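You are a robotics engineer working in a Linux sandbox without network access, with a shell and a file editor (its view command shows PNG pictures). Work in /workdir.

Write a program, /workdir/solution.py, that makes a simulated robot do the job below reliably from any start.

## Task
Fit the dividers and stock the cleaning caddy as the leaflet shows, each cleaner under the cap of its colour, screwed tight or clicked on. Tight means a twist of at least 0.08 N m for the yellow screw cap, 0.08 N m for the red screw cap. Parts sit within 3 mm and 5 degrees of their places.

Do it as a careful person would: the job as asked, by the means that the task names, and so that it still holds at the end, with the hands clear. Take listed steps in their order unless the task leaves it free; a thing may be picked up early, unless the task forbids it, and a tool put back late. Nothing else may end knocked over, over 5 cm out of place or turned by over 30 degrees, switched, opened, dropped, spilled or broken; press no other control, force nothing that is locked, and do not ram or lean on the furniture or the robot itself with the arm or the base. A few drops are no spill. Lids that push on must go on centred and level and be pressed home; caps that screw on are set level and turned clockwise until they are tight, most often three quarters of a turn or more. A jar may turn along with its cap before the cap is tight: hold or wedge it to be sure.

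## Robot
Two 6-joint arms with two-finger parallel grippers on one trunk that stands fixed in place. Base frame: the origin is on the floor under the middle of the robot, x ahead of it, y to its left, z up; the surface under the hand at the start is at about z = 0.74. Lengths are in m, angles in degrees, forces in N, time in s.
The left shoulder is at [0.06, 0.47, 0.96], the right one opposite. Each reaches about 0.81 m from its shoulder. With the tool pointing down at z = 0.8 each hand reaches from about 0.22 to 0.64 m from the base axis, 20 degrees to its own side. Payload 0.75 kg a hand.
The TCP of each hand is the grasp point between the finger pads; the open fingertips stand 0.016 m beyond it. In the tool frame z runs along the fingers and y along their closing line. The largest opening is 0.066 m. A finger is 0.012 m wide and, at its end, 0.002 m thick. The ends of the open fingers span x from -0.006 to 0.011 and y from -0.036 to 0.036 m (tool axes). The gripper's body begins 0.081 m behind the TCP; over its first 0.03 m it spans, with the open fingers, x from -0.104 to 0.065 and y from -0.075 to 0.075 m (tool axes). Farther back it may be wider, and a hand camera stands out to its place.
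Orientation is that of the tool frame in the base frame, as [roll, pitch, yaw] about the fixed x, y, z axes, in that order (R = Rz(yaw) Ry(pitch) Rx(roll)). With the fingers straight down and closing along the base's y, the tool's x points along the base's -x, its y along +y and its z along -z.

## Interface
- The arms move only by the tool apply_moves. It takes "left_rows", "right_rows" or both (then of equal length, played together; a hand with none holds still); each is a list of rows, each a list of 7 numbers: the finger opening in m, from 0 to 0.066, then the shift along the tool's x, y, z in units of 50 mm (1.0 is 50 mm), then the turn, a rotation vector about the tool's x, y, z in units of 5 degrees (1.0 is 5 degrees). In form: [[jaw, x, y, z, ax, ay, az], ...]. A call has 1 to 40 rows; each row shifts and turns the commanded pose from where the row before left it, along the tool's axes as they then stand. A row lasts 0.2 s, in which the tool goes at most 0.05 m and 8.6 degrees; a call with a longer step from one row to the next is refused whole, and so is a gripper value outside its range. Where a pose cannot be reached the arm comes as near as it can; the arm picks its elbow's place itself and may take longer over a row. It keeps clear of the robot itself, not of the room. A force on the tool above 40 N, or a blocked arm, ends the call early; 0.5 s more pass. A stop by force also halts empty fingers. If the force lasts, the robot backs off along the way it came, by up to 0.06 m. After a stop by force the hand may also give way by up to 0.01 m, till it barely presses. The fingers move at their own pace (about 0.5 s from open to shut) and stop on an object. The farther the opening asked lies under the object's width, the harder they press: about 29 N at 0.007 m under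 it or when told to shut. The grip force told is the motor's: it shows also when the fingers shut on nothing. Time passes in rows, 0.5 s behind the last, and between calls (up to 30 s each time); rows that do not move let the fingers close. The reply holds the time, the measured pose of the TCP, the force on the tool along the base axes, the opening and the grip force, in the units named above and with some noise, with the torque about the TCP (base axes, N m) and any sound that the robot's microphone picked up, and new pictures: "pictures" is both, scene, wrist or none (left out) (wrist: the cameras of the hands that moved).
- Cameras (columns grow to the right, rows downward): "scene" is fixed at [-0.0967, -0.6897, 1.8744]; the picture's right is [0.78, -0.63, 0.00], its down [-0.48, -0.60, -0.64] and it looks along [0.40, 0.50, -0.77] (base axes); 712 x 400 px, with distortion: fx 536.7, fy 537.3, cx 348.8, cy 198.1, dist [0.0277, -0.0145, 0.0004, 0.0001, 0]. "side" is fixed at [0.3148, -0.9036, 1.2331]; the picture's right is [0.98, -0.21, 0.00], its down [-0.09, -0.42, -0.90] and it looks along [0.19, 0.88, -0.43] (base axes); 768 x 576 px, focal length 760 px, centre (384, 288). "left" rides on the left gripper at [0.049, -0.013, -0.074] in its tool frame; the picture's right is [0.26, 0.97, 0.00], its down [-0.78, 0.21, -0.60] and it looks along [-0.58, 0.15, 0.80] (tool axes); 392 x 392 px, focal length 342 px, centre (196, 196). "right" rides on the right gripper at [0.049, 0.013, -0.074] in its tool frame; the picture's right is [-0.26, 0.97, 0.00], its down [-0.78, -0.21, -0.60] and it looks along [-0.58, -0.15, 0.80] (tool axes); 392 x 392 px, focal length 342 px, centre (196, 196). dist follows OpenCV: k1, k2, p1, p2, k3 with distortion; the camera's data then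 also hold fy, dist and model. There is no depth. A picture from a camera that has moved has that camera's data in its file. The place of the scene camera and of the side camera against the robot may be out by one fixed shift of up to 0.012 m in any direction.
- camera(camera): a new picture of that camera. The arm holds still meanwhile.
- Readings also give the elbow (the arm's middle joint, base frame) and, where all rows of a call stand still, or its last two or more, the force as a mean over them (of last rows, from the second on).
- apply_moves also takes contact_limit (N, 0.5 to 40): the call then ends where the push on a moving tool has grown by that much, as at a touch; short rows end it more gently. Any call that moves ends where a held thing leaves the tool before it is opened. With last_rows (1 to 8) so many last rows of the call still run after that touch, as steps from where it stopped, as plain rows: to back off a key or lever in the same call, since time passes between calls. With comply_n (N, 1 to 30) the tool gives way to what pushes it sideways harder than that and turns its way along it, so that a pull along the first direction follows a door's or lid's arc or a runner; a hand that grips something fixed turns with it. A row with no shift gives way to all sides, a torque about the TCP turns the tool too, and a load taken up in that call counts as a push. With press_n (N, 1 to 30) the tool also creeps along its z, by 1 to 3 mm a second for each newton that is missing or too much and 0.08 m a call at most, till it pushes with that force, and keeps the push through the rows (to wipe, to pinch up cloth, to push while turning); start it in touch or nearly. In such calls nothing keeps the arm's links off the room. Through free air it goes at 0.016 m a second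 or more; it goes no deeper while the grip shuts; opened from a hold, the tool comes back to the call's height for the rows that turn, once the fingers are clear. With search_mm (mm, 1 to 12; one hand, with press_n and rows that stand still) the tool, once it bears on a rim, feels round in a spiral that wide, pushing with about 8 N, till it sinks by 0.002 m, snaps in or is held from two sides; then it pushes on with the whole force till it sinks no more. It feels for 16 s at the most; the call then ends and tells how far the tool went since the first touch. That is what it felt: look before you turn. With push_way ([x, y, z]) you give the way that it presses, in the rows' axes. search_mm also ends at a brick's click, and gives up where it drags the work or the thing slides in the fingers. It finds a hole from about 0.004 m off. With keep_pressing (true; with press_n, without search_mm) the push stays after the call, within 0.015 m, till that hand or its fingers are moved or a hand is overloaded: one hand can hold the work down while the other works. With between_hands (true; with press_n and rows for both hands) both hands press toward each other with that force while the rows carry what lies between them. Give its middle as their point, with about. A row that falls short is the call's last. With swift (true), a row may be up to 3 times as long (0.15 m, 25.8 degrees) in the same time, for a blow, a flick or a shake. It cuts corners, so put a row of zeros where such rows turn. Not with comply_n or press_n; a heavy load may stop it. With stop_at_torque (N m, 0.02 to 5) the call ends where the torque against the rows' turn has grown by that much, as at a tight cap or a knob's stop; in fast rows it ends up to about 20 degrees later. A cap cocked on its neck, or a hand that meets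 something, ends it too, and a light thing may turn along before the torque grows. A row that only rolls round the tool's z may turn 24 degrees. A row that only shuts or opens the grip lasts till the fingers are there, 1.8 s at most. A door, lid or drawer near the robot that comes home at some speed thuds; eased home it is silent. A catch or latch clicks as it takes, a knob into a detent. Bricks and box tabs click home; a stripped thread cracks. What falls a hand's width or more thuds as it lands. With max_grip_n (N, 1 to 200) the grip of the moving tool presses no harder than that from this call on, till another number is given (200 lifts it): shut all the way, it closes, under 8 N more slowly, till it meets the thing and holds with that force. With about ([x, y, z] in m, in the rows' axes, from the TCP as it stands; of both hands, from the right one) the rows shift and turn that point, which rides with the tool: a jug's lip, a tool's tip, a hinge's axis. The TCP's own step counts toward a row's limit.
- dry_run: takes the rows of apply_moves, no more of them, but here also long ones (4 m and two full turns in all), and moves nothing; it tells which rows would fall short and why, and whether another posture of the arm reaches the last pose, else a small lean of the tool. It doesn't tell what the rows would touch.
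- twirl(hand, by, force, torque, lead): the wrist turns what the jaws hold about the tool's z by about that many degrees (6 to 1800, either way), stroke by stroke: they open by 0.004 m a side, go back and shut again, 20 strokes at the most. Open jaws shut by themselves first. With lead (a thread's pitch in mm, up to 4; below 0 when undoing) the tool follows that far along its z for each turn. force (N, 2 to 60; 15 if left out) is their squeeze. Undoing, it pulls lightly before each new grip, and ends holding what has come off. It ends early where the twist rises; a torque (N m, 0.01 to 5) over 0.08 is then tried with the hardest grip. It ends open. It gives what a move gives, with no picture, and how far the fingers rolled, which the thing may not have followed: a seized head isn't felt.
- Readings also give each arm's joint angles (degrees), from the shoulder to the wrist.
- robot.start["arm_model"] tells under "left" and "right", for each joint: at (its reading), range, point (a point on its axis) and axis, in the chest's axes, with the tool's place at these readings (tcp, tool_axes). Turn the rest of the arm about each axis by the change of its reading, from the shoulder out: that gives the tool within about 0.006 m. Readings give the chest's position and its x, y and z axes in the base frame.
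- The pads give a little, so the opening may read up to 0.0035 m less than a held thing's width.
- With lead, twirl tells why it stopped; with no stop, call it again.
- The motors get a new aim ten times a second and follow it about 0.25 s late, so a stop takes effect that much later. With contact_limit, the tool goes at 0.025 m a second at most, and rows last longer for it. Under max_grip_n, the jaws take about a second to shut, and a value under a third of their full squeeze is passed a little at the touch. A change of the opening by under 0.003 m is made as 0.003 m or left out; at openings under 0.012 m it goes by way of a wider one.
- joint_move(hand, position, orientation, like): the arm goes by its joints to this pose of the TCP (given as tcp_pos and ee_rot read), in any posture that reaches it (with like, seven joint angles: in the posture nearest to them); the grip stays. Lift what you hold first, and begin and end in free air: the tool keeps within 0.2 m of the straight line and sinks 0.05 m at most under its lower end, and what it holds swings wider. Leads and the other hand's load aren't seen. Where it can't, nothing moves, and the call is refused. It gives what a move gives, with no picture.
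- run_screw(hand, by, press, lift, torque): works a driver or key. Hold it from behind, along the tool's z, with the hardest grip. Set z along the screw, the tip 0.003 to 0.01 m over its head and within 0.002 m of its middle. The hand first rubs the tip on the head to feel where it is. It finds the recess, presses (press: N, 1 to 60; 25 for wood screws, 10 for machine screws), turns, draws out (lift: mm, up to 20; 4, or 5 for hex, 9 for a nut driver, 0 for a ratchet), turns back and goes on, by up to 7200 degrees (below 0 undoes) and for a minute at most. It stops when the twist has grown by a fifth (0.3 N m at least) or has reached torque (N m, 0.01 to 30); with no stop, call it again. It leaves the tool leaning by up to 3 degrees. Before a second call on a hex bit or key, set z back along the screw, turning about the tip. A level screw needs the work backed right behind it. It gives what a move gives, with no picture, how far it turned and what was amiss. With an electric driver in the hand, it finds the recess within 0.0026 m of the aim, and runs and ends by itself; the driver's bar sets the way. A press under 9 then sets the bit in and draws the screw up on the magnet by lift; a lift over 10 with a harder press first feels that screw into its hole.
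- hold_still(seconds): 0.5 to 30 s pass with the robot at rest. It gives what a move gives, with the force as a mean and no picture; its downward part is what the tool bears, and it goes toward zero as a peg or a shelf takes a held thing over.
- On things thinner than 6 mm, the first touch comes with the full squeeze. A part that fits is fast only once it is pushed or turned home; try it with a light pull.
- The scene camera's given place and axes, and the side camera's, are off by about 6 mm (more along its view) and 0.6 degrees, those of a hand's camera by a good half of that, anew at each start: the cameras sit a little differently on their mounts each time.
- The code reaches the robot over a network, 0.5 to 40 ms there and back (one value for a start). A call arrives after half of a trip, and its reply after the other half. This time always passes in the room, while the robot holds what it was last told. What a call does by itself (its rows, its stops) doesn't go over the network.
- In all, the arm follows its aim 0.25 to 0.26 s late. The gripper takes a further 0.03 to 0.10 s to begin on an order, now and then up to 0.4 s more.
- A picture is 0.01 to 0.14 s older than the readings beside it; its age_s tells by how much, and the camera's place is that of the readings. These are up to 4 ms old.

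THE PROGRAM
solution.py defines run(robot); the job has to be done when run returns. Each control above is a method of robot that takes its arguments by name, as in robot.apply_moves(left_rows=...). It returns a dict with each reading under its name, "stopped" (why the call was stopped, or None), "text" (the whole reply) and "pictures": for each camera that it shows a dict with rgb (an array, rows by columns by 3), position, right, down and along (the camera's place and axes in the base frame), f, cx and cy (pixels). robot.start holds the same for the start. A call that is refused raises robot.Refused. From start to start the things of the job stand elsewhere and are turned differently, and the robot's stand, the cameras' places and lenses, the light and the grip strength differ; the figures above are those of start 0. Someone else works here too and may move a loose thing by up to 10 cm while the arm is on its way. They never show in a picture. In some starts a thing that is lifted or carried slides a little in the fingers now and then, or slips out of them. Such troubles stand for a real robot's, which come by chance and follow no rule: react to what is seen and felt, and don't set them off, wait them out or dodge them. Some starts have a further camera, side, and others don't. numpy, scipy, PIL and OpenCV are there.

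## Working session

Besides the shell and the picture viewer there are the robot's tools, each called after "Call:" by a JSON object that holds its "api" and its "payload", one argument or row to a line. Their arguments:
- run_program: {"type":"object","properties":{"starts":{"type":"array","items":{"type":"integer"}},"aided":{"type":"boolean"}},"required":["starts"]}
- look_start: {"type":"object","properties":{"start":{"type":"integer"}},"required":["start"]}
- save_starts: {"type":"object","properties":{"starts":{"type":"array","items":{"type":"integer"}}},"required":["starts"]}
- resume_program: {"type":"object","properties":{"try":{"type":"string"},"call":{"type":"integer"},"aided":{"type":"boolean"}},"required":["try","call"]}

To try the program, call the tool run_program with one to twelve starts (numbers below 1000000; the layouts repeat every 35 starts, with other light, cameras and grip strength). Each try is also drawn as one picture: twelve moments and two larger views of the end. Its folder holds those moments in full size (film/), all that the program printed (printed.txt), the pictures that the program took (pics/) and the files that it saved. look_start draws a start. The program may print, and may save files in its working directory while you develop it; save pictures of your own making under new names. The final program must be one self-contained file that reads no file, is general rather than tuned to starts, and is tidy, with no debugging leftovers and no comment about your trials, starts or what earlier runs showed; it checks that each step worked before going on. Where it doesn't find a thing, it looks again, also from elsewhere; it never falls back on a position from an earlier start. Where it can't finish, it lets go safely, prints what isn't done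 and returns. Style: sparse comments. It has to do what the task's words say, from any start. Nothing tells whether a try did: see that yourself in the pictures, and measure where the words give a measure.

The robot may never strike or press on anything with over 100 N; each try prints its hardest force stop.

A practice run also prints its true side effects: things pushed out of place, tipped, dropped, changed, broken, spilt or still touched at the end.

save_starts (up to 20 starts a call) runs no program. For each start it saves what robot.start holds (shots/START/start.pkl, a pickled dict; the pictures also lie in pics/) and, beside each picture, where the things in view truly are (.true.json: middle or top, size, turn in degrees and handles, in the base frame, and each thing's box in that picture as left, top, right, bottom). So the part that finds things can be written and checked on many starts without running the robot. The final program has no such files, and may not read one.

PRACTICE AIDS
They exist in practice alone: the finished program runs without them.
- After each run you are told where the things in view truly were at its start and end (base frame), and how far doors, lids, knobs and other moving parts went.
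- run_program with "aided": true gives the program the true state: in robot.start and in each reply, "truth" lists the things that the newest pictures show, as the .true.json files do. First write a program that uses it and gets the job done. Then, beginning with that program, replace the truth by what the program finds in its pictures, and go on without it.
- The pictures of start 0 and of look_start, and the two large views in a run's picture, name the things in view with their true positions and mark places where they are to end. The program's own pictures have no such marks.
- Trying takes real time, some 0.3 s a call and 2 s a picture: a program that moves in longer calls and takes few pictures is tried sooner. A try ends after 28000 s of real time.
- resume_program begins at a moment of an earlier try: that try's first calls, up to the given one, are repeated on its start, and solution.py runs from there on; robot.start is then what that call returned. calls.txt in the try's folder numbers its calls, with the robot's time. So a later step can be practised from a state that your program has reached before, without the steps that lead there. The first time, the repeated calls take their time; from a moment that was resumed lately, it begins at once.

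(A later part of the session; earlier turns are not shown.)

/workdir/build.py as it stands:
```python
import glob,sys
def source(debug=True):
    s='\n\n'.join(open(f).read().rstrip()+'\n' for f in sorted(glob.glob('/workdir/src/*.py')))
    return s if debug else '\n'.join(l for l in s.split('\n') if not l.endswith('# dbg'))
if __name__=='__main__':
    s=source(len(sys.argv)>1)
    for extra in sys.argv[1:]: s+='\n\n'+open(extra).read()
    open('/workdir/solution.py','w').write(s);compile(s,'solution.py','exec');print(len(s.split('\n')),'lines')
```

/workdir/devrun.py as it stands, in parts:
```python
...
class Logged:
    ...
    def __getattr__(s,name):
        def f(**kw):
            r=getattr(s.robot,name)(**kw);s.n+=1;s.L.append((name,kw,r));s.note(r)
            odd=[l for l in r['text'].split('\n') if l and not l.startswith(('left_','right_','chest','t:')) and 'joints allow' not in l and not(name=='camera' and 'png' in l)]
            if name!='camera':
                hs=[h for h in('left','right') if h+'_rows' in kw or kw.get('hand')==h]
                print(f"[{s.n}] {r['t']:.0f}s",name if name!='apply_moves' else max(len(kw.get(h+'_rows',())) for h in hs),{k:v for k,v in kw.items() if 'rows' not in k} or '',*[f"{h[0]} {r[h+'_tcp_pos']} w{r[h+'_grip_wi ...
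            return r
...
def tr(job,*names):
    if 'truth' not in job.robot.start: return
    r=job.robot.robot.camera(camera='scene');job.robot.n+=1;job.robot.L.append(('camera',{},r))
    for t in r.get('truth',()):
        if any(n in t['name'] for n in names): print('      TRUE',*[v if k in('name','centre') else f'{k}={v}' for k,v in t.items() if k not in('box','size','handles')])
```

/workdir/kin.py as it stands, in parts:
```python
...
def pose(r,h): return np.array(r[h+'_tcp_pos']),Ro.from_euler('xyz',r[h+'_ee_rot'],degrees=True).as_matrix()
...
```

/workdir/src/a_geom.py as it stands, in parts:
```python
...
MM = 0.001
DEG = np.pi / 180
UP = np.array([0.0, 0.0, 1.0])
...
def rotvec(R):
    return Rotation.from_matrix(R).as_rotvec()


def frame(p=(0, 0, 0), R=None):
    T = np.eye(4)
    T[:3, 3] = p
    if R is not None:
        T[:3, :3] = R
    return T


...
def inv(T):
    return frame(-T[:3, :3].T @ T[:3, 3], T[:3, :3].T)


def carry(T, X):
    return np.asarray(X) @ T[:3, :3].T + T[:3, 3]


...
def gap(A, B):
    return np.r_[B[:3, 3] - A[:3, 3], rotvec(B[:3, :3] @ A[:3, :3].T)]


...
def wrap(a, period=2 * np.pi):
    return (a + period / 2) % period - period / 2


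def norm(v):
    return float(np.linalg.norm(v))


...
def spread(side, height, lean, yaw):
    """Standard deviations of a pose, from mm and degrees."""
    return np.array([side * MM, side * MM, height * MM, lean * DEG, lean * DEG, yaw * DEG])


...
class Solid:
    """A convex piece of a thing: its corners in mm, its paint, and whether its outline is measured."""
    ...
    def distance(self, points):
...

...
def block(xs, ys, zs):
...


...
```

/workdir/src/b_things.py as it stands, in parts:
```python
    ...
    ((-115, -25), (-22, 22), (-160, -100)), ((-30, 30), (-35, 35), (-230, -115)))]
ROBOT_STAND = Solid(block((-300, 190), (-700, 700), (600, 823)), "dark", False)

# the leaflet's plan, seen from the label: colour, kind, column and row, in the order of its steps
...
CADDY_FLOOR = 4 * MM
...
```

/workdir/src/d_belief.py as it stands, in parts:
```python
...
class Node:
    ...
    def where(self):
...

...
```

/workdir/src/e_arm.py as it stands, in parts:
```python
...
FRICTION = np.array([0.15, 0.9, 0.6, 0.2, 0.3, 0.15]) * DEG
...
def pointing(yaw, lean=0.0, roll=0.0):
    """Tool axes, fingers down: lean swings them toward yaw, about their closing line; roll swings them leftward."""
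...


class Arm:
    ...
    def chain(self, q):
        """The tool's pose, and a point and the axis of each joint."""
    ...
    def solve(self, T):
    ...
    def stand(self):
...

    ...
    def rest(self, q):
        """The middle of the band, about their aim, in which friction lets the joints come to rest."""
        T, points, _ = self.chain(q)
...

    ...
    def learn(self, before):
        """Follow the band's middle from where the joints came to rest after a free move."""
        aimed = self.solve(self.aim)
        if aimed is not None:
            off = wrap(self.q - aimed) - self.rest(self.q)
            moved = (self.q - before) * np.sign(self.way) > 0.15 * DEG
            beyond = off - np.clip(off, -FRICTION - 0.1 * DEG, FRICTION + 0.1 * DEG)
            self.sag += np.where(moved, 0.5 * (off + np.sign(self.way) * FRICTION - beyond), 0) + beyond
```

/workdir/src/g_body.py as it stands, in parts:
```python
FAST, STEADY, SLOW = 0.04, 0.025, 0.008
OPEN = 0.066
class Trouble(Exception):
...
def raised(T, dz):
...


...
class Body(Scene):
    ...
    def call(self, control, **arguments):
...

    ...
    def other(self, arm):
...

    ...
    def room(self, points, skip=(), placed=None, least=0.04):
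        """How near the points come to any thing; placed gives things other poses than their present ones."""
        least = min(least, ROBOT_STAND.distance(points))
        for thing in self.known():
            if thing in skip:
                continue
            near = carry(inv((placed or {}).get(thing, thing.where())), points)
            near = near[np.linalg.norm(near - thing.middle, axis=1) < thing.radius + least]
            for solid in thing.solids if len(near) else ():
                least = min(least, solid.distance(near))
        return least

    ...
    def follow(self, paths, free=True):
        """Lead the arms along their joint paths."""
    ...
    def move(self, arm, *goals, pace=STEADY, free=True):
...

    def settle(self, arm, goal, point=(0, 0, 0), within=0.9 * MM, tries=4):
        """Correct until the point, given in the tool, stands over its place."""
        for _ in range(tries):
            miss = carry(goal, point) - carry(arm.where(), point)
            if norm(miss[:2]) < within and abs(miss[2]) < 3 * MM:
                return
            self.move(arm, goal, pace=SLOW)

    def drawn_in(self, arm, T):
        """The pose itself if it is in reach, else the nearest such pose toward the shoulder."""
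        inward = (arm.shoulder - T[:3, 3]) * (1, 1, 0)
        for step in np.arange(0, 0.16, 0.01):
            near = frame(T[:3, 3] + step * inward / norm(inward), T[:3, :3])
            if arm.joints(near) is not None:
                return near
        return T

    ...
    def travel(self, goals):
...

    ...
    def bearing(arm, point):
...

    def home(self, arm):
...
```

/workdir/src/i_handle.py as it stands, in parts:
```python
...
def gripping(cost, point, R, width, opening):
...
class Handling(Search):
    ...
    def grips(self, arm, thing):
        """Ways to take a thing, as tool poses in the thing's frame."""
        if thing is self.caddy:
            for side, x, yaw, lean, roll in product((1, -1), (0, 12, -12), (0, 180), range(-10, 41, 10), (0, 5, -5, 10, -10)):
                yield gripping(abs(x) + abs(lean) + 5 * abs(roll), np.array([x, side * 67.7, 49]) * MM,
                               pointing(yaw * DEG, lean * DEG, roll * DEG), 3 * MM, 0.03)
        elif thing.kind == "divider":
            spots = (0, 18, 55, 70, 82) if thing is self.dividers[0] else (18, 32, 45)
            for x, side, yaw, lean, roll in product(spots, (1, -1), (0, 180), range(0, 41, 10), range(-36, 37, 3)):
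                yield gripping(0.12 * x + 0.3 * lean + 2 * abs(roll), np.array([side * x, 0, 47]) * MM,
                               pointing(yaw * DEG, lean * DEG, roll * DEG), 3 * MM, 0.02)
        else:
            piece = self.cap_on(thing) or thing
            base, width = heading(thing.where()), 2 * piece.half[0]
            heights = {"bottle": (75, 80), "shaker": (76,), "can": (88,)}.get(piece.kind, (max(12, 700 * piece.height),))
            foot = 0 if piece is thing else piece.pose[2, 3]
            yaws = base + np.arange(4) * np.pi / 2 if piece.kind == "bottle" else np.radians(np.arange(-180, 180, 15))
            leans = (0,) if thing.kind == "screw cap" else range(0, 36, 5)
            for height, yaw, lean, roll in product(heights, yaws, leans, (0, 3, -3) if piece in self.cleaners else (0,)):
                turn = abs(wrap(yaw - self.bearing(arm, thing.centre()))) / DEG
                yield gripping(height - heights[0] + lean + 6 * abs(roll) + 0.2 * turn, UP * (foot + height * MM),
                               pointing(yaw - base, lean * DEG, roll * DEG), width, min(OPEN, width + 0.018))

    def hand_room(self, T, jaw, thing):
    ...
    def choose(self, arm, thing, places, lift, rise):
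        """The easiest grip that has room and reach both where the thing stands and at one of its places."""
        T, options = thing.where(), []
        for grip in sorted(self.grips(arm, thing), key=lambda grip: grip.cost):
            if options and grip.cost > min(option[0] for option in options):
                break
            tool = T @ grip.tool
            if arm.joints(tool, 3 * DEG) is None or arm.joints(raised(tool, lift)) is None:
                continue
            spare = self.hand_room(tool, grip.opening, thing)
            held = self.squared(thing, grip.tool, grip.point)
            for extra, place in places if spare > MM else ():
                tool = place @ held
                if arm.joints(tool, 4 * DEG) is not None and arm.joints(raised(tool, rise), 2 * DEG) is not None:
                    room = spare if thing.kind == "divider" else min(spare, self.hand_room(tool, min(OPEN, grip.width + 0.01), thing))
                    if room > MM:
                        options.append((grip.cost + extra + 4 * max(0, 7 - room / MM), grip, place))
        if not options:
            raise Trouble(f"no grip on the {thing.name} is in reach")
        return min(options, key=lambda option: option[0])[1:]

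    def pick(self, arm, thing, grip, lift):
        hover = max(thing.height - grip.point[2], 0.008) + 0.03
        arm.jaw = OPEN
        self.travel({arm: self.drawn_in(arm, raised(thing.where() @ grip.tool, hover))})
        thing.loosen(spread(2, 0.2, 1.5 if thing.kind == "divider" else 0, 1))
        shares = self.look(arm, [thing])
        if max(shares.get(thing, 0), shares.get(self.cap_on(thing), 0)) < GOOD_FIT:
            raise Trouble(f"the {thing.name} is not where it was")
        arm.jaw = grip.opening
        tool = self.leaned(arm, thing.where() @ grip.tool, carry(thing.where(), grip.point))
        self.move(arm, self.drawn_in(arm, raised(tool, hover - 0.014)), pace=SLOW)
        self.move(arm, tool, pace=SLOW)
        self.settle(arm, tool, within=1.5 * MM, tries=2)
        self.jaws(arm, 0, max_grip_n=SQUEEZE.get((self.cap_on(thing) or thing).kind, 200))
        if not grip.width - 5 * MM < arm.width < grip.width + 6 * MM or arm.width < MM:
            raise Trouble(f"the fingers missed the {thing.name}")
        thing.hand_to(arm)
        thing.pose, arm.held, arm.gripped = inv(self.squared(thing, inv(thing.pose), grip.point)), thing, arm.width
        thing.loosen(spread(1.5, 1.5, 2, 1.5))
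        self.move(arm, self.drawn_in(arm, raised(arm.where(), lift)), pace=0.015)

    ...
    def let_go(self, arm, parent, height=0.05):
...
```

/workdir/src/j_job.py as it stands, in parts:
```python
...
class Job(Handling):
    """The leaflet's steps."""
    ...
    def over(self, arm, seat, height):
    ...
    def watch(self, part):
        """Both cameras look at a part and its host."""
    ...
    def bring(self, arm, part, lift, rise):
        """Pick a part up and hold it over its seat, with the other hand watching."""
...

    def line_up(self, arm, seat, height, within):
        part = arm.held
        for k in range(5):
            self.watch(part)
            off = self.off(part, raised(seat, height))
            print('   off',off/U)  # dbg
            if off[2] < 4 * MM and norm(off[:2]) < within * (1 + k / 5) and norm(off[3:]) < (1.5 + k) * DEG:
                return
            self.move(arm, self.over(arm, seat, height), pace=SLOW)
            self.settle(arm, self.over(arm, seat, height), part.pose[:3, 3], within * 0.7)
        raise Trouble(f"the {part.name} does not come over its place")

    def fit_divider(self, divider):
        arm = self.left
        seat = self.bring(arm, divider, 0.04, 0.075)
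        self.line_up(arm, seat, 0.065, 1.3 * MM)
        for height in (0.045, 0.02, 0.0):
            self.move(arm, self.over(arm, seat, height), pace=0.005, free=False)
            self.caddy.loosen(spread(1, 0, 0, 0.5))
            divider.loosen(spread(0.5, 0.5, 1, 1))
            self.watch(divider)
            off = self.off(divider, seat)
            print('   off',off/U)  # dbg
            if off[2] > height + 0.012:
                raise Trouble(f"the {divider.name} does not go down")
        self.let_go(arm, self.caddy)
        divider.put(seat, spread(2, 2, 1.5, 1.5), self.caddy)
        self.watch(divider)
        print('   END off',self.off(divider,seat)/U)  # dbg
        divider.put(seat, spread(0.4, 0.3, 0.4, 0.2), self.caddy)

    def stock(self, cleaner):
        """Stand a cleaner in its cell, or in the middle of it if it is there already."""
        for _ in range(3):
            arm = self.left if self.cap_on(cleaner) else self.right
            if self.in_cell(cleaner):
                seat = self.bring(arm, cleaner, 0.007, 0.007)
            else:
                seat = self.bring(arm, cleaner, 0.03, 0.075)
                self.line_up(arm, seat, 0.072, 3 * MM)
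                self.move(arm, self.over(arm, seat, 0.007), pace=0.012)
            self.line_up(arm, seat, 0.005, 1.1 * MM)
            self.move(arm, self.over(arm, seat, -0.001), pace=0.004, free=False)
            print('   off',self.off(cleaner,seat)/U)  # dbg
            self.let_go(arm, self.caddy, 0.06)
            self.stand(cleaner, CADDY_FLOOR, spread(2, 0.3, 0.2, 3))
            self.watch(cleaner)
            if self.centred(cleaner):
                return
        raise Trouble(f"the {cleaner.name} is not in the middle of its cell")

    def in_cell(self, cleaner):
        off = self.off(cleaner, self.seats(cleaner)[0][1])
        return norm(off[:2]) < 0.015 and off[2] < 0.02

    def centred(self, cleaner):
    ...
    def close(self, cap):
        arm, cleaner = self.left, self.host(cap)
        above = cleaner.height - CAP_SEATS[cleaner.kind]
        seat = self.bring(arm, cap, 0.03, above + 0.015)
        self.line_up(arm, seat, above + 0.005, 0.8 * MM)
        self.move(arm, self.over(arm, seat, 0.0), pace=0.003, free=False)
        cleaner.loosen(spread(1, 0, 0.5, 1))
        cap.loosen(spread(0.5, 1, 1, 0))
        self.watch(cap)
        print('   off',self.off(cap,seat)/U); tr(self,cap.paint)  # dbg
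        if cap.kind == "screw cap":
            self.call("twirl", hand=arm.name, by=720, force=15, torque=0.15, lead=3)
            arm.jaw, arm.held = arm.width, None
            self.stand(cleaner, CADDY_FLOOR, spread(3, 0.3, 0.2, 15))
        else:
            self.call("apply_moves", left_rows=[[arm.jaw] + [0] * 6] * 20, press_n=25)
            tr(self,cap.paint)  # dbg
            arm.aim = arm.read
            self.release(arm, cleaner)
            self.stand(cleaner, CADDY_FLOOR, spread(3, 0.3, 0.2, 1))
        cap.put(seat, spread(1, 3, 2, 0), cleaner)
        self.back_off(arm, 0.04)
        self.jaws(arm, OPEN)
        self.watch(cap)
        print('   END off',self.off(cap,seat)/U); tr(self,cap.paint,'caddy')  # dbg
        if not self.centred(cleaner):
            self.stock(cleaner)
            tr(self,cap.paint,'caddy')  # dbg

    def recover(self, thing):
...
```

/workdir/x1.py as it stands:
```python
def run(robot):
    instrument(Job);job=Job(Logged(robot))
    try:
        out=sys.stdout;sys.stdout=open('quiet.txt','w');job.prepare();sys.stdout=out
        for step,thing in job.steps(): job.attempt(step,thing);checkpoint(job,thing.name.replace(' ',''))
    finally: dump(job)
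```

View /workdir/v/m.png

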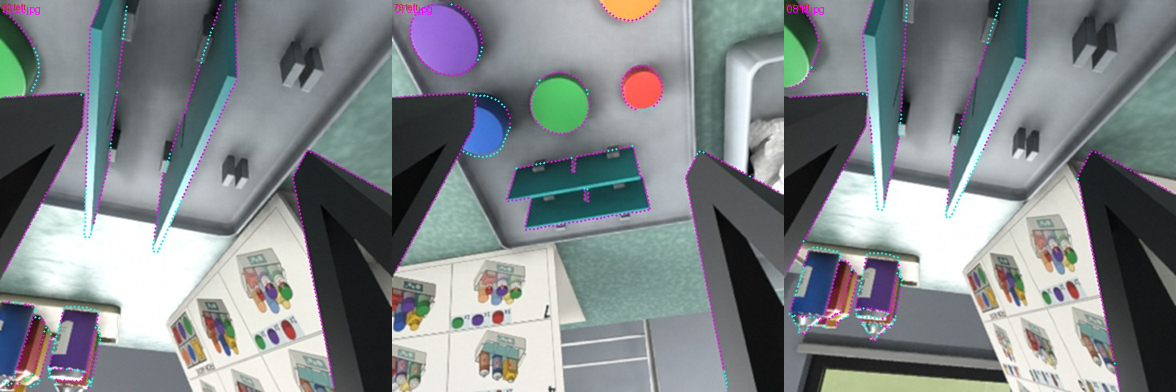

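```bash
cd /workdir && python3 - <<'E'
s=open('src/b_things.py').read()
s=s.replace('''ROBOT_STAND = Solid(block((-300, 190), (-700, 700), (600, 823)), "dark", False)''','''ROBOT_STAND = Solid(block((-300, 190), (-700, 700), (600, 823)), "dark", False)
KEEP_OUT = Solid(block((-300, 190), (-700, 700), (600, 845)), "dark", False)''')
open('src/b_things.py','w').write(s)
s=open('src/g_body.py').read()
s=s.replace("least = min(least, ROBOT_STAND.distance(points))","least = min(least, KEEP_OUT.distance(points))")
a=s.index('    def settle(');b=s.index('    def drawn_in')
s=s[:a]+'''    def settle(self, arm, goal, point=(0, 0, 0), within=0.9 * MM, tries=3):
        """Come down anew until the point, given in the tool, stands at its place; the joints stick in smaller moves."""
        bias = np.zeros(3)
        for _ in range(tries):
            miss = carry(goal, point) - carry(arm.where(), point)
            if norm(miss[:2]) < within and abs(miss[2]) < 3.5 * MM:
                return
            bias = np.clip(bias + 0.4 * miss, -3 * MM, 3 * MM)
            aim = frame(goal[:3, 3] + bias, goal[:3, :3])
            self.move(arm, self.drawn_in(arm, raised(aim, 0.008)), aim, pace=0.006)

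'''+s[b:]
open('src/g_body.py','w').write(s)
s=open('src/i_handle.py').read()
s=s.replace("np.array([side * x, 0, 47]) * MM","np.array([side * x, 0, 45]) * MM")
s=s.replace('''                    room = spare if thing.kind == "divider" else min(spare, self.hand_room(tool, min(OPEN, grip.width + 0.01), thing))
''','''                    tool = raised(tool, 0.006 if thing.kind == "divider" else 0)
                    room = min(spare, self.hand_room(tool, min(OPEN, grip.width + 0.01), thing))
''')
s=s.replace('''        self.settle(arm, tool, within=1.5 * MM, tries=2)
''','''        self.settle(arm, tool, within=2.5 * MM, tries=2)
        if thing.kind == "divider":  # tip it about its foot, or it would lever its tray along
            arm.jaw, foot = 0.009, carry(inv(tool) @ thing.where(), grip.point * (1, 1, 0.2))
            self.move(arm, tool @ frame((0, foot[1], 0)), pace=SLOW)
''')
open('src/i_handle.py','w').write(s)
s=open('src/j_job.py').read()
s=s.replace("for height in (0.045, 0.02, 0.0):","for height in (0.045, 0.022, 0.004):")
open('src/j_job.py','w').write(s)
s=open('devrun.py').read()
s=s.replace("{k:v for k,v in kw.items() if 'rows' not in k} or ''","{k:v for k,v in kw.items() if 'rows' not in k and name!='joint_move' and k!='max_grip_n'} or ''")
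open('devrun.py','w').write(s)
E
python3 build.py devrun.py x1.py
```

```text
1588 lines
```

Call:
{"api": "run_program", "payload": {
  "starts": [3],
  "aided": true
}}

```text
start 3: the program crashed; ended at 427 s after 409 calls; force stops 0; side effects: none; picture: runs/015_start3/film.png
truly, at the start (base frame, m): cleaning caddy middle [0.547, -0.112, 0.771], turned -15.0 degrees; long divider middle [0.668, 0.17, 0.772], turned -90.0 degrees; short divider middle [0.628, 0.17, 0.772], turned -90.0 degrees; short divider middle [0.588, 0.17, 0.772], turned -90.0 degrees; yellow bottle middle [0.492, -0.455, 0.8], turned -90.0 degrees; blue can middle [0.492, -0.295, 0.807], turned -90.0 degrees; orange can middle [0.588, -0.375, 0.807], turned -90.0 degrees; green shaker middle [0.588, -0.455, 0.792], turned -90.0 degrees; purple shaker middle [0.588, -0.295, 0.792], turned -90.0 degrees; red bottle middle [0.492, -0.375, 0.8], turned -90.0 degrees; yellow screw cap middle [0.448, 0.17, 0.753], turned -90.0 degrees; blue spray cap middle [0.526, 0.092, 0.76], turned -90.0 degrees; orange spray cap middle [0.448, 0.248, 0.76], turned -90.0 degrees; green shaker lid middle [0.526, 0.17, 0.751], turned -90.0 degrees; purple shaker lid middle [0.448, 0.092, 0.751], turned -90.0 degrees; red screw cap middle [0.526, 0.248, 0.753], turned -90.0 degrees
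truly, at the end (base frame, m): cleaning caddy middle [0.288, 0.029, 0.771], turned -91.0 degrees; long divider middle [0.288, 0.029, 0.772], turned -91.0 degrees; short divider middle [0.288, -0.005, 0.772], turned 179.0 degrees; short divider middle [0.289, 0.063, 0.772], turned 179.0 degrees; yellow bottle middle [0.324, 0.097, 0.8], turned -90.0 degrees; blue can middle [0.323, 0.028, 0.807], turned -90.0 degrees; orange can middle [0.321, -0.04, 0.807], turned -89.0 degrees; green shaker middle [0.256, 0.097, 0.792], turned -90.0 degrees; purple shaker middle [0.255, 0.03, 0.792], turned -91.0 degrees; red bottle middle [0.252, -0.037, 0.8], turned -91.0 degrees; yellow screw cap middle [0.443, 0.169, 0.753], turned -90.0 degrees; blue spray cap middle [0.517, 0.091, 0.76], turned -90.0 degrees; orange spray cap middle [0.443, 0.247, 0.76], turned -90.0 degrees; green shaker lid middle [0.518, 0.169, 0.751], turned -90.0 degrees; purple shaker lid middle [0.444, 0.091, 0.751], turned -90.0 degrees; red screw cap middle [0.516, 0.247, 0.753], turned -90.0 degrees
5] w0.066 g0.0 F[-1.1, 0.5, -2.6]  
[393] 415s 1  r [0.1596, -0.1492, 1.0217] w0.0656 g0.1 F[-0.9, 0.6, 1.3]  
[394] 416s 3  r [0.1602, -0.1499, 1.0559] w0.0656 g0.0 F[-0.2, 0.9, -1.6]  
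        miss [  0.64  -0.93   4.36   1.01  -0.17   0.10]
[395] 417s joint_move  r [0.1603, -0.1497, 1.0561] w0.0656 g0.0 F[1.2, 2.2, 2.3]  
[396] 418s 1  r [0.1603, -0.1497, 1.0561] w0.0656 g0.0 F[1.1, 2.7, 0.4]  
[397] 419s 1  r [0.1597, -0.1487, 1.0222] w0.0656 g0.1 F[-0.2, -0.5, 0.1]  
   [398] right sees caddy:0.71 yellow_bot:0.77 blue_can:0.63 orange_can:0.58 green_shak:0.79 purple_sha:0.80 red_bottle:0.92 yellow_cap:1.00 blue_cap:1.00 orange_cap:0.93 green_cap:1.00 purple_cap:1.00
trying again: no grip on the red bottle is in reach
      TRUE red bottle [0.252, -0.037, 0.8] yaw=-91.0 tilt=0 foot_top_z=[0.744, 0.856]
      TRUE red screw cap [0.516, 0.247, 0.753] yaw=-90.0 tilt=0 foot_top_z=[0.744, 0.763]
[400] 420s 1  l [0.1755, 0.1268, 1.0975] w0.066 g0.1 F[-0.3, 1.3, -1.7]  
[401] 421s 3  l [0.177, 0.1255, 1.1369] w0.066 g0.0 F[-1.5, 2.2, -3.4]  
        miss [  1.68  -0.97   9.61  -1.29  -0.51   0.06]
[402] 422s joint_move  l [0.1771, 0.126, 1.1376] w0.066 g0.0 F[0.1, 0.4, -1.3]  
[403] 423s 1  l [0.1771, 0.126, 1.1376] w0.066 g0.0 F[0.1, 0.8, -0.1]  
[404] 423s 1  r [0.1596, -0.1487, 1.0214] w0.0656 g0.0 F[0.2, 0.5, 2.3]  
[405] 425s 3  r [0.1598, -0.1474, 1.0566] w0.0656 g0.1 F[-0.5, 0.2, -1.1]  
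        miss [  0.17   1.04   5.29   0.79  -0.18   0.13]
[406] 425s joint_move  r [0.1598, -0.1473, 1.0568] w0.0656 g0.1 F[0.5, 0.8, -0.2]  
[407] 426s 1  r [0.1598, -0.1473, 1.0568] w0.0656 g0.0 F[0.3, 0.5, -1.0]  
[408] 427s 1  r [0.1597, -0.1485, 1.0226] w0.0656 g0.1 F[-0.6, 0.7, 0.2]  
   [409] right sees caddy:0.70 yellow_bot:0.82 blue_can:0.63 orange_can:0.61 green_shak:0.79 purple_sha:0.80 red_bottle:0.89 yellow_cap:1.00 blue_cap:1.00 orange_cap:0.93 green_cap:1.00 purple_cap:1.00
Traceback (most recent call last):
  File "solution.py", line 1586, in run
    for step,thing in job.steps(): job.attempt(step,thing);checkpoint(job,thing.name.replace(' ',''))
                                   ~~~~~~~~~~~^^^^^^^^^^^^
  File "solution.py", line 1521, in attempt
    raise Trouble(f"gave up on the {thing.name}")
<run_path>.Trouble: gave up on the red bottle
```

```bash
cd /workdir && cat > g.sh <<'E'
#!/bin/bash
grep -E "^grip|END|check|trying|TRUE|slipped|meet|sound|twirl|stopped|$2" runs/$1*/printed.txt | grep -v "^\[.*max_grip" | cut -c1-${3:-200}
E
chmod +x g.sh; ./g.sh 015 "zzzz" | head -48; sed -n '/checkpoint purpleshaker/,/END off red/p' runs/015_start3/printed.txt | cut -c1-140 | tail -22
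```

```text
=== checkpoint caddy call 49
grip long divider [ 70.00   0.00  45.00] cost 44 [164.12  19.19  85.46]
   END off [  2.36  -2.10  -0.39  -0.25  -2.56   0.23]
=== checkpoint longdivider call 81
grip short divider 1 [ 32.00   0.00  45.00] cost 22 [174.27  20.00  88.75]
   END off [  0.36   0.23   0.24  -0.75  -0.41  -0.06]
=== checkpoint shortdivider1 call 118
grip short divider 2 [ 18.00   0.00  45.00] cost 5 [-179.53  10.11  90.84]
   END off [ -1.81  -1.67  -0.05  -3.33  -0.03  -0.24]
=== checkpoint shortdivider2 call 160
grip yellow bottle [  0.00   0.00  75.00] cost 33 [-179.90  14.94 -89.64]
   END off yellow bottle [  0.79  -0.09   0.87  -0.08   0.07   0.42]
=== checkpoint yellowbottle call 192
grip blue can [  0.00   0.00  88.00] cost 2 [-179.91  -0.18 -150.00]
   END off blue can [  0.98  -0.86   0.68  -0.00   0.07  -0.00]
=== checkpoint bluecan call 220
grip orange can [  0.00   0.00  88.00] cost 7 [-179.91   0.12 -135.00]
   END off orange can [  0.07   1.70   0.07  -0.05   0.05  -0.00]
=== checkpoint orangecan call 242
grip green shaker [  0.00   0.00  76.00] cost 13 [-179.91   9.93 -164.98]
trying again: the green shaker is not seen where it should be
      TRUE green shaker [0.256, 0.095, 0.793] yaw=-89.0 tilt=2 foot_top_z=[0.744, 0.842]
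      TRUE green shaker lid [0.518, 0.169, 0.751] yaw=-90.0 tilt=0 foot_top_z=[0.744, 0.759]
   END off green shaker [  0.17  -1.33   0.65   0.09  -0.07   0.00]
=== checkpoint greenshaker call 301
grip purple shaker [  0.00   0.00  76.00] cost 5 [179.92  -0.10 -135.00]
   END off purple shaker [  0.47   0.03  -0.02  -0.13   0.00  -0.00]
=== checkpoint purpleshaker call 323
grip red bottle [  0.00   0.00  80.00] cost 7 [-179.92   0.18 -179.30]
   END off red bottle [ -1.54   3.05   0.13   0.10   0.15  -0.01]
trying again: no grip on the red bottle is in reach
      TRUE red bottle [0.252, -0.037, 0.8] yaw=-91.0 tilt=0 foot_top_z=[0.744, 0.856]
      TRUE red screw cap [0.516, 0.247, 0.753] yaw=-90.0 tilt=0 foot_top_z=[0.744, 0.763]
trying again: no grip on the red bottle is in reach
      TRUE red bottle [0.252, -0.037, 0.8] yaw=-91.0 tilt=0 foot_top_z=[0.744, 0.856]
      TRUE red screw cap [0.516, 0.247, 0.753] yaw=-90.0 tilt=0 foot_top_z=[0.744, 0.763]
trying again: no grip on the red bottle is in reach
      TRUE red bottle [0.252, -0.037, 0.8] yaw=-91.0 tilt=0 foot_top_z=[0.744, 0.856]
      TRUE red screw cap [0.516, 0.247, 0.753] yaw=-90.0 tilt=0 foot_top_z=[0.744, 0.763]
trying again: no grip on the red bottle is in reach
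      TRUE red bottle [0.252, -0.037, 0.8] yaw=-91.0 tilt=0 foot_top_z=[0.744, 0.856]
      TRUE red screw cap [0.516, 0.247, 0.753] yaw=-90.0 tilt=0 foot_top_z=[0.744, 0.763]
trying again: no grip on the red bottle is in reach
      TRUE red bottle [0.252, -0.037, 0.8] yaw=-91.0 tilt=0 foot_top_z=[0.744, 0.856]
      TRUE red screw cap [0.516, 0.247, 0.753] yaw=-90.0 tilt=0 foot_top_z=[0.744, 0.763]
    for step,thing in job.steps(): job.attempt(step,thing);checkpoint(job,thing.name.replace(' ',''))
[342] 376s 4  r [0.2575, -0.0458, 0.8349] w0.0517 g32.8 F[0.9, 0.5, -0.6]  
        miss [ -0.97  -0.07   0.19   0.08   0.36  -0.25]
[343] 378s 4  r [0.2608, -0.047, 0.8343] w0.0517 g33.0 F[0.2, 0.3, -0.5]  
        miss [  1.76  -0.95  -0.00   0.03  -0.26  -0.05]
   [344] left sees caddy:0.65 red_bottle:0.50 blue_can:0.67 orange_can:0.59 green_shak:0.67 purple_sha:0.60
   [345] right sees caddy:0.74 red_bottle:0.53 short_divi:0.90 blue_can:0.44 orange_can:0.61 purple_sha:0.07
   off [  2.71  -0.55   0.10  -0.15  -0.30  -0.13]
[346] 379s 1  r [0.2582, -0.0459, 0.8332] w0.0517 g32.1 F[1.8, 3.7, -3.7]  
        miss [ -0.38   0.46  -0.24  -0.04  -0.06   0.29]
   [347] left sees caddy:0.65 red_bottle:0.53 blue_can:0.67 orange_can:0.56 green_shak:0.66 purple_sha:0.63
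   [348] right sees caddy:0.78 red_bottle:0.48 short_divi:0.74 blue_can:0.37 orange_can:0.59
   off [ -0.41   0.78  -0.11  -0.09   0.15   0.28]
[349] 380s 2  r [0.2582, -0.0454, 0.8288] w0.0517 g32.4 F[0.4, -0.5, 2.0]  
        miss [ -0.29   1.13   1.35   0.01  -0.01  -0.10]
   off [ -0.28   1.14   0.35   0.01  -0.01  -0.10]
[350] 381s 1  r [0.2591, -0.0461, 0.8283] w0.0626 g0.0 F[-0.2, -1.2, 1.0]  
[351] 383s 5  r [0.2603, -0.0429, 0.8933] w0.0626 g0.1 F[0.4, 1.1, -2.3]  
        miss [  0.77   2.93   5.34   0.63  -0.14  -0.12]
[352] 384s 1  r [0.2602, -0.043, 0.8947] w0.0656 g0.1 F[0.2, 0.6, -2.3]  
   [353] left sees caddy:0.67 red_bottle:0.57 blue_can:0.67 orange_can:0.33 green_shak:0.66 purple_sha:0.66
   [354] right sees caddy:0.90 red_bottle:0.75 long_divid:0.65 short_divi:0.74 blue_can:0.48 orange_can:0.50 purple_sha:0.46 blue_cap:1.00
   END off red bottle [ -1.54   3.05   0.13   0.10   0.15  -0.01]
```

```bash
cd /workdir && cat > x3.py <<'E'
def run(robot):
    job=Job(robot);rng=np.random.default_rng(0)
    for arm,p,yaw in((job.left,(.33,-.03,.92),-60),(job.right,(.27,.03,.9),45)):
        job.travel({job.other(arm):job.home(job.other(arm))})
        base=frame(p,pointing(yaw*DEG));job.travel({arm:raised(base,.02)})
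        R={'down':[],'trim1':[],'trim2':[],'micro':[]}
        for k in range(10):
            g=frame(base[:3,3]+np.r_[rng.uniform(-4,4,2)*MM,0],base[:3,:3])
            job.move(arm,raised(g,.015),pace=SLOW);job.move(arm,g,pace=.004);R['down'].append(gap(g,arm.where())/U)
            a=rng.uniform(0,6.28);t=arm.where()[:3,3]+np.r_[np.cos(a),np.sin(a),0]*rng.uniform(1,2.5)*MM
            for key in('trim1','trim2'):
                T,pts,ax=arm.chain(arm.q+arm.errors[:6]);J=np.vstack([np.cross(ax,T[:3,3]-pts).T[:2],ax.T[2:]])[:,3:]
                miss=t-arm.where()[:3,3]
                if norm(miss[:2])>.4*MM: job.follow({arm:[arm.q+np.r_[0,0,0,np.linalg.solve(J,np.r_[miss[:2],0])]]})
                R[key].append(np.r_[(arm.where()[:3,3]-t)/MM,0,0,0])
            g=frame(arm.where()[:3,3]+np.r_[np.sin(a),np.cos(a),0]*rng.uniform(1,2.5)*MM,base[:3,:3]);job.move(arm,g,pace=SLOW);R['micro'].append(gap(g,arm.where())/U)
        for k,v in R.items(): v=np.array(v);print(arm.name,k,'lat',np.hypot(*v[:,:2].T).round(1).tolist(),'z',v[:,2].round(1).tolist())
E
python3 build.py devrun.py x3.py
```

```text
1599 lines
```

Call:
{"api": "run_program", "payload": {
  "starts": [3],
  "aided": true
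}}

```text
start 3: the program ran to its end; ended at 102 s after 100 calls; force stops 0; side effects: none; picture: runs/016_start3/film.png
truly, at the start (base frame, m): cleaning caddy middle [0.547, -0.112, 0.771], turned -15.0 degrees; long divider middle [0.668, 0.17, 0.772], turned -90.0 degrees; short divider middle [0.628, 0.17, 0.772], turned -90.0 degrees; short divider middle [0.588, 0.17, 0.772], turned -90.0 degrees; yellow bottle middle [0.492, -0.455, 0.8], turned -90.0 degrees; blue can middle [0.492, -0.295, 0.807], turned -90.0 degrees; orange can middle [0.588, -0.375, 0.807], turned -90.0 degrees; green shaker middle [0.588, -0.455, 0.792], turned -90.0 degrees; purple shaker middle [0.588, -0.295, 0.792], turned -90.0 degrees; red bottle middle [0.492, -0.375, 0.8], turned -90.0 degrees; yellow screw cap middle [0.448, 0.17, 0.753], turned -90.0 degrees; blue spray cap middle [0.526, 0.092, 0.76], turned -90.0 degrees; orange spray cap middle [0.448, 0.248, 0.76], turned -90.0 degrees; green shaker lid middle [0.526, 0.17, 0.751], turned -90.0 degrees; purple shaker lid middle [0.448, 0.092, 0.751], turned -90.0 degrees; red screw cap middle [0.526, 0.248, 0.753], turned -90.0 degrees
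truly, at the end (base frame, m): cleaning caddy middle [0.547, -0.112, 0.771], turned -15.0 degrees; long divider middle [0.668, 0.17, 0.772], turned -90.0 degrees; short divider middle [0.628, 0.17, 0.772], turned -90.0 degrees; short divider middle [0.588, 0.17, 0.772], turned -90.0 degrees; yellow bottle middle [0.492, -0.455, 0.8], turned -90.0 degrees; blue can middle [0.492, -0.295, 0.807], turned -90.0 degrees; orange can middle [0.588, -0.375, 0.807], turned -90.0 degrees; green shaker middle [0.588, -0.455, 0.792], turned -90.0 degrees; purple shaker middle [0.588, -0.295, 0.792], turned -90.0 degrees; red bottle middle [0.492, -0.375, 0.8], turned -90.0 degrees; yellow screw cap middle [0.448, 0.17, 0.753], turned -90.0 degrees; blue spray cap middle [0.526, 0.092, 0.76], turned -90.0 degrees; orange spray cap middle [0.448, 0.248, 0.76], turned -90.0 degrees; green shaker lid middle [0.526, 0.17, 0.751], turned -90.0 degrees; purple shaker lid middle [0.448, 0.092, 0.751], turned -90.0 degrees; red screw cap middle [0.526, 0.248, 0.753], turned -90.0 degrees
left down lat [1.9, 1.9, 0.8, 0.5, 0.9, 0.5, 1.1, 0.9, 2.0, 1.2] z [0.0, -4.7, -1.8, 1.1, -2.0, -0.8, 2.7, 0.8, -4.3, -1.4]
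left trim1 lat [0.6, 0.3, 0.5, 0.3, 1.7, 2.6, 0.9, 0.5, 1.1, 1.0] z [-3.8, -0.2, -3.7, -0.6, 4.8, 6.5, 0.7, -0.2, 2.1, -0.7]
left trim2 lat [3.1, 0.3, 0.8, 0.3, 0.7, 1.3, 1.5, 0.7, 1.2, 0.1] z [-9.4, -0.2, -3.1, -0.6, 2.9, 6.2, 3.2, -3.0, 2.2, 2.3]
left micro lat [2.3, 1.7, 1.5, 1.1, 0.3, 2.0, 2.2, 0.4, 0.5, 0.2] z [1.5, -3.0, -0.2, 3.5, -0.7, -2.2, -3.1, 3.0, -0.8, 3.0]
right down lat [1.3, 1.7, 0.3, 1.1, 0.3, 0.9, 1.0, 1.2, 1.3, 1.1] z [0.9, 0.1, -1.7, -0.6, -1.4, -0.9, -1.2, -1.4, -1.7, -1.3]
right trim1 lat [0.4, 1.1, 0.9, 1.1, 0.9, 0.7, 2.2, 0.2, 0.8, 0.8] z [-1.2, 0.0, -1.3, 1.1, 0.2, -0.5, -0.3, 1.6, -0.3, -0.2]
right trim2 lat [0.4, 0.7, 1.4, 0.9, 1.0, 0.6, 1.7, 0.2, 1.4, 0.5] z [-1.2, -0.0, -0.9, 1.2, 1.5, -0.4, 1.0, 1.6, -0.4, -0.0]
right micro lat [0.7, 0.7, 0.6, 2.9, 2.5, 1.3, 0.7, 2.2, 0.5, 1.6] z [-1.9, -0.1, 1.8, 3.1, -3.0, 0.6, -2.1, 2.8, 0.9, 3.1]
```

```bash
cd /workdir && python3 - <<'E'
s=open('x3.py').read()
s=s.replace("if norm(miss[:2])>.4*MM: job.follow({arm:[arm.q+np.r_[0,0,0,np.linalg.solve(J,np.r_[miss[:2],0])]]})",
"""if norm(miss[:2])>.4*MM:
                    dq=np.r_[0,0,0,np.linalg.solve(J,np.r_[miss[:2],0])];qa=arm.solve(arm.aim);q0=arm.q
                    qa[3:]=(arm.q+dq-arm.rest(arm.q)+np.clip(dq/(.1*DEG),-1,1)*FRICTION)[3:]
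                    aim=arm.chain(qa)[0];st=inv(arm.aim)@aim;arm.aim=aim
                    job.call('apply_moves',**{arm.name+'_rows':[[arm.jaw,*(st[:3,3]/.05),*(rotvec(st[:3,:3])/5/DEG)]]})
                    if k<5: print('   want',dq[3:]/DEG,'got',(arm.q-q0)/DEG)""")
s=s.replace("""            g=frame(arm.where()[:3,3]+np.r_[np.sin(a),np.cos(a),0]*rng.uniform(1,2.5)*MM,base[:3,:3]);job.move(arm,g,pace=SLOW);R['micro'].append(gap(g,arm.where())/U)
""","""            g=arm.where();job.call('hold_still',seconds=2);R['micro'].append(gap(g,arm.where())/U)
""")
open('x3.py','w').write(s)
E
python3 build.py devrun.py x3.py
```

```text
1604 lines
```

Call:
{"api": "run_program", "payload": {
  "starts": [3],
  "aided": true
}}

```text
start 3: the program ran to its end; ended at 139 s after 102 calls; force stops 0; side effects: none; picture: runs/017_start3/film.png
truly, at the start (base frame, m): cleaning caddy middle [0.547, -0.112, 0.771], turned -15.0 degrees; long divider middle [0.668, 0.17, 0.772], turned -90.0 degrees; short divider middle [0.628, 0.17, 0.772], turned -90.0 degrees; short divider middle [0.588, 0.17, 0.772], turned -90.0 degrees; yellow bottle middle [0.492, -0.455, 0.8], turned -90.0 degrees; blue can middle [0.492, -0.295, 0.807], turned -90.0 degrees; orange can middle [0.588, -0.375, 0.807], turned -90.0 degrees; green shaker middle [0.588, -0.455, 0.792], turned -90.0 degrees; purple shaker middle [0.588, -0.295, 0.792], turned -90.0 degrees; red bottle middle [0.492, -0.375, 0.8], turned -90.0 degrees; yellow screw cap middle [0.448, 0.17, 0.753], turned -90.0 degrees; blue spray cap middle [0.526, 0.092, 0.76], turned -90.0 degrees; orange spray cap middle [0.448, 0.248, 0.76], turned -90.0 degrees; green shaker lid middle [0.526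, 0.17, 0.751], turned -90.0 degrees; purple shaker lid middle [0.448, 0.092, 0.751], turned -90.0 degrees; red screw cap middle [0.526, 0.248, 0.753], turned -90.0 degrees
truly, at the end (base frame, m): cleaning caddy middle [0.547, -0.112, 0.771], turned -15.0 degrees; long divider middle [0.668, 0.17, 0.772], turned -90.0 degrees; short divider middle [0.628, 0.17, 0.772], turned -90.0 degrees; short divider middle [0.588, 0.17, 0.772], turned -90.0 degrees; yellow bottle middle [0.492, -0.455, 0.8], turned -90.0 degrees; blue can middle [0.492, -0.295, 0.807], turned -90.0 degrees; orange can middle [0.588, -0.375, 0.807], turned -90.0 degrees; green shaker middle [0.588, -0.455, 0.792], turned -90.0 degrees; purple shaker middle [0.588, -0.295, 0.792], turned -90.0 degrees; red bottle middle [0.492, -0.375, 0.8], turned -90.0 degrees; yellow screw cap middle [0.448, 0.17, 0.753], turned -90.0 degrees; blue spray cap middle [0.526, 0.092, 0.76], turned -90.0 degrees; orange spray cap middle [0.448, 0.248, 0.76], turned -90.0 degrees; green shaker lid middle [0.526, 0.17, 0.751], turned -90.0 degrees; purple shaker lid middle [0.448, 0.092, 0.751], turned -90.0 degrees; red screw cap middle [0.526, 0.248, 0.753], turned -90.0 degrees
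  want [  0.42  -0.05   0.02] got [ -0.11  -0.10   0.25   0.39  -0.36  -0.08]
   want [  0.59  -0.10   0.02] got [  0.01   0.02   0.27   0.20  -0.39   0.02]
   want [  0.36   0.03   0.01] got [  0.00   0.00   0.00   0.00   0.00   0.00]
   want [  0.03  -0.29   0.00] got [  0.03  -0.33   1.04  -0.01  -0.91   0.23]
   want [ -0.06  -0.30  -0.00] got [  0.01  -0.11   0.30   0.08  -1.00   0.01]
   want [  0.21  -0.29   0.01] got [  0.00  -0.06  -0.16   0.49  -0.10   0.03]
   want [ -0.28  -0.04  -0.02] got [  0.01   0.06  -0.15  -0.30   0.10  -0.01]
   want [ -0.09   0.46  -0.00] got [  0.13   0.04   0.04  -0.28   0.63   0.01]
   want [ -0.18  -0.21  -0.01] got [ -0.01   0.02  -0.05   0.00   0.13  -0.01]
left down lat [1.4, 0.9, 0.4, 0.7, 0.3, 1.1, 1.3, 0.1, 0.5, 1.0] z [-0.9, 1.6, 5.0, -3.0, -0.7, -3.2, -3.4, 3.0, 0.8, -1.0]
left trim1 lat [1.5, 1.2, 1.1, 1.0, 1.0, 1.3, 1.2, 0.5, 0.8, 1.0] z [0.6, -1.6, -2.2, 1.4, -0.6, 0.2, 0.8, -0.7, -1.0, -1.2]
left trim2 lat [1.2, 1.2, 1.6, 0.1, 1.2, 0.8, 0.5, 0.7, 1.2, 2.2] z [0.3, -1.6, -2.7, 1.6, -0.5, 0.7, 0.8, -1.0, -1.0, 4.7]
left micro lat [0.0, 0.0, 0.0, 0.0, 0.0, 0.0, 0.4, 0.4, 0.0, 0.6] z [0.0, 0.0, 0.0, 0.0, 0.0, 0.0, 0.0, -0.2, 0.0, 0.8]
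   want [  0.24   0.36  -0.04] got [  0.02   0.33  -0.21   0.31   0.62   0.07]
   want [ -0.13  -0.10   0.02] got [ -0.03  -0.12   0.36  -0.17  -0.40  -0.11]
   want [  0.14  -0.54  -0.02] got [ -0.03  -0.06   0.30   0.20  -0.54   0.04]
   want [  0.02  -0.34  -0.00] got [ -0.04  -0.01   0.35  -0.02  -0.66  -0.04]
   want [ -0.23   0.32   0.03] got [  0.04  -0.11   0.69  -0.37   0.11   0.09]
   want [  0.03  -0.60   0.00] got [  0.03   0.16  -0.09   0.09  -0.65   0.02]
   want [  0.29  -0.21  -0.05] got [  0.17   0.23  -0.03  -0.04  -0.29   0.08]
   want [ -0.14   0.05   0.02] got [ -0.02   0.06  -0.01  -0.23  -0.07   0.02]
   want [  0.08  -0.30  -0.01] got [  0.02   0.12  -0.06  -0.06  -0.46   0.03]
   want [  0.09   0.20  -0.01] got [ -0.02  -0.02   0.47   0.05   0.19  -0.02]
right down lat [0.8, 1.0, 1.6, 2.0, 0.3, 0.5, 0.5, 0.4, 0.8, 1.1] z [-1.7, 2.1, -1.4, -2.3, -2.2, 0.5, 1.0, 0.2, -2.1, -1.9]
right trim1 lat [0.6, 1.2, 2.1, 0.5, 0.8, 1.1, 2.2, 0.9, 0.2, 0.1] z [-2.0, -1.0, -2.5, -2.0, -0.8, -1.5, -4.9, -0.8, -0.8, -0.4]
right trim2 lat [0.6, 0.6, 0.6, 0.6, 1.9, 0.6, 1.9, 0.6, 0.2, 0.1] z [-2.8, -2.7, -3.6, -2.5, -3.0, -1.5, -4.7, -1.0, -0.8, -0.4]
right micro lat [0.0, 0.1, 0.0, 0.0, 0.1, 0.0, 0.0, 0.0, 0.0, 0.1] z [-0.1, 0.0, -0.5, 0.0, 0.0, 0.0, 0.0, 0.0, 0.0, 0.0]
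```

```bash
cd /workdir
python3 - <<'E'
s=open('src/g_body.py').read()
a=s.index('    def settle(');b=s.index('    def drawn_in')
s=s[:a]+'''    def settle(self, arm, goal, point=(0, 0, 0), within=MM, tries=4, free=True):
        """Come down anew until the point, given in the tool, stands at its place; the joints stop a little at random."""
        for k in range(tries):
            miss = carry(goal, point) - carry(arm.where(), point)
            if norm(miss[:2]) < within * (1 + k / 8) and abs(miss[2]) < 3.5 * MM:
                return
            self.move(arm, self.drawn_in(arm, raised(goal, 0.007)), goal, pace=0.005, free=free)

'''+s[b:]
open('src/g_body.py','w').write(s)
s=open('src/e_arm.py').read()
s=s.replace("np.where(moved, 0.5 * (off","np.where(moved, 0.3 * (off")
open('src/e_arm.py','w').write(s)
s=open('src/i_handle.py').read()
s=s.replace('''            for height, yaw, lean, roll in product(heights, yaws, leans, (0, 3, -3) if piece in self.cleaners else (0,)):
                turn = abs(wrap(yaw - self.bearing(arm, thing.centre()))) / DEG
                yield gripping(height - heights[0] + lean + 6 * abs(roll) + 0.2 * turn, UP * (foot + height * MM),
                               pointing(yaw - base, lean * DEG, roll * DEG), width, min(OPEN, width + 0.018))
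''','''            rolls = (0, 3, -3) if piece in self.cleaners else (0,)
            for height, yaw, lean, roll, slack in product(heights, yaws, leans, rolls, (18, 9)):
                turn = abs(wrap(yaw - self.bearing(arm, thing.centre()))) / DEG
                yield gripping(height - heights[0] + lean + 6 * abs(roll) + 0.2 * turn + 2 * (18 - slack),
                               UP * (foot + height * MM), pointing(yaw - base, lean * DEG, roll * DEG),
                               width, min(OPEN, width + slack * MM))
''')
open('src/i_handle.py','w').write(s)
s=open('src/j_job.py').read()
a=s.index('    def line_up(');b=s.index('    def fit_divider')
s=s[:a]+'''    def line_up(self, arm, seat, height, within):
        """Look and correct until the load hangs this high over its seat."""
        part = arm.held
        for k in range(5):
            self.watch(part)
            off = self.off(part, raised(seat, height))
            print('   off',off/U)  # dbg
            if off[2] < 5 * MM and norm(off[:2]) < within * (1 + k / 5) and norm(off[3:]) < (1.5 + k) * DEG:
                return
            self.move(arm, self.over(arm, seat, height), pace=SLOW)
            self.settle(arm, self.over(arm, seat, height), part.pose[:3, 3], within, 2)
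        raise Trouble(f"the {part.name} does not come over its place")

'''+s[b:]
s=s.replace("self.line_up(arm, seat, 0.065, 1.3 * MM)","self.line_up(arm, seat, 0.066, 1.6 * MM)")
a=s.index('    def stock(');b=s.index('    def in_cell')
s=s[:a]+'''    def set_down(self, arm, seat):
        cleaner = arm.held
        self.line_up(arm, seat, 0.006, 3 * MM)
        self.move(arm, self.over(arm, seat, -MM), pace=0.004, free=False)
        self.settle(arm, self.over(arm, seat, -MM), cleaner.pose[:3, 3], free=False)
        print('   off',self.off(cleaner,seat)/U)  # dbg
        self.let_go(arm, self.caddy, 0.06)
        self.stand(cleaner, CADDY_FLOOR, spread(2, 0.3, 0.2, 3))
        self.watch(cleaner)

    def stock(self, cleaner):
        arm = self.right
        if arm.held or not self.in_cell(cleaner):
            seat = self.bring(arm, cleaner, 0.03, 0.075)
            self.line_up(arm, seat, 0.073, 3.5 * MM)
            self.move(arm, self.over(arm, seat, 0.007), pace=0.012)
            self.set_down(arm, seat)
        self.centred(cleaner)  # dbg
        if not self.in_cell(cleaner):
            raise Trouble(f"the {cleaner.name} is not in its cell")

    def centre(self, cleaner):
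        """Lift a closed cleaner a little by its cap, and stand it square in the middle of its cell."""
        for _ in range(3):
            if self.left.held is None and self.centred(cleaner):
                return
            self.set_down(self.left, self.bring(self.left, cleaner, 0.007, 0.007))
        if not self.centred(cleaner):
            raise Trouble(f"the {cleaner.name} is not in the middle of its cell")

'''+s[b:]
s=s.replace('''        if not self.centred(cleaner):
            self.stock(cleaner)
            tr(self,cap.paint,'caddy')  # dbg
''','''        self.centre(cleaner)
        tr(self,cap.paint,'caddy')  # dbg
''').replace("self.line_up(arm, seat, above + 0.005, 0.8 * MM)","self.line_up(arm, seat, above + 0.006, 1.5 * MM)")
open('src/j_job.py','w').write(s)
E
python3 build.py devrun.py x1.py
```

```text
1597 lines
```

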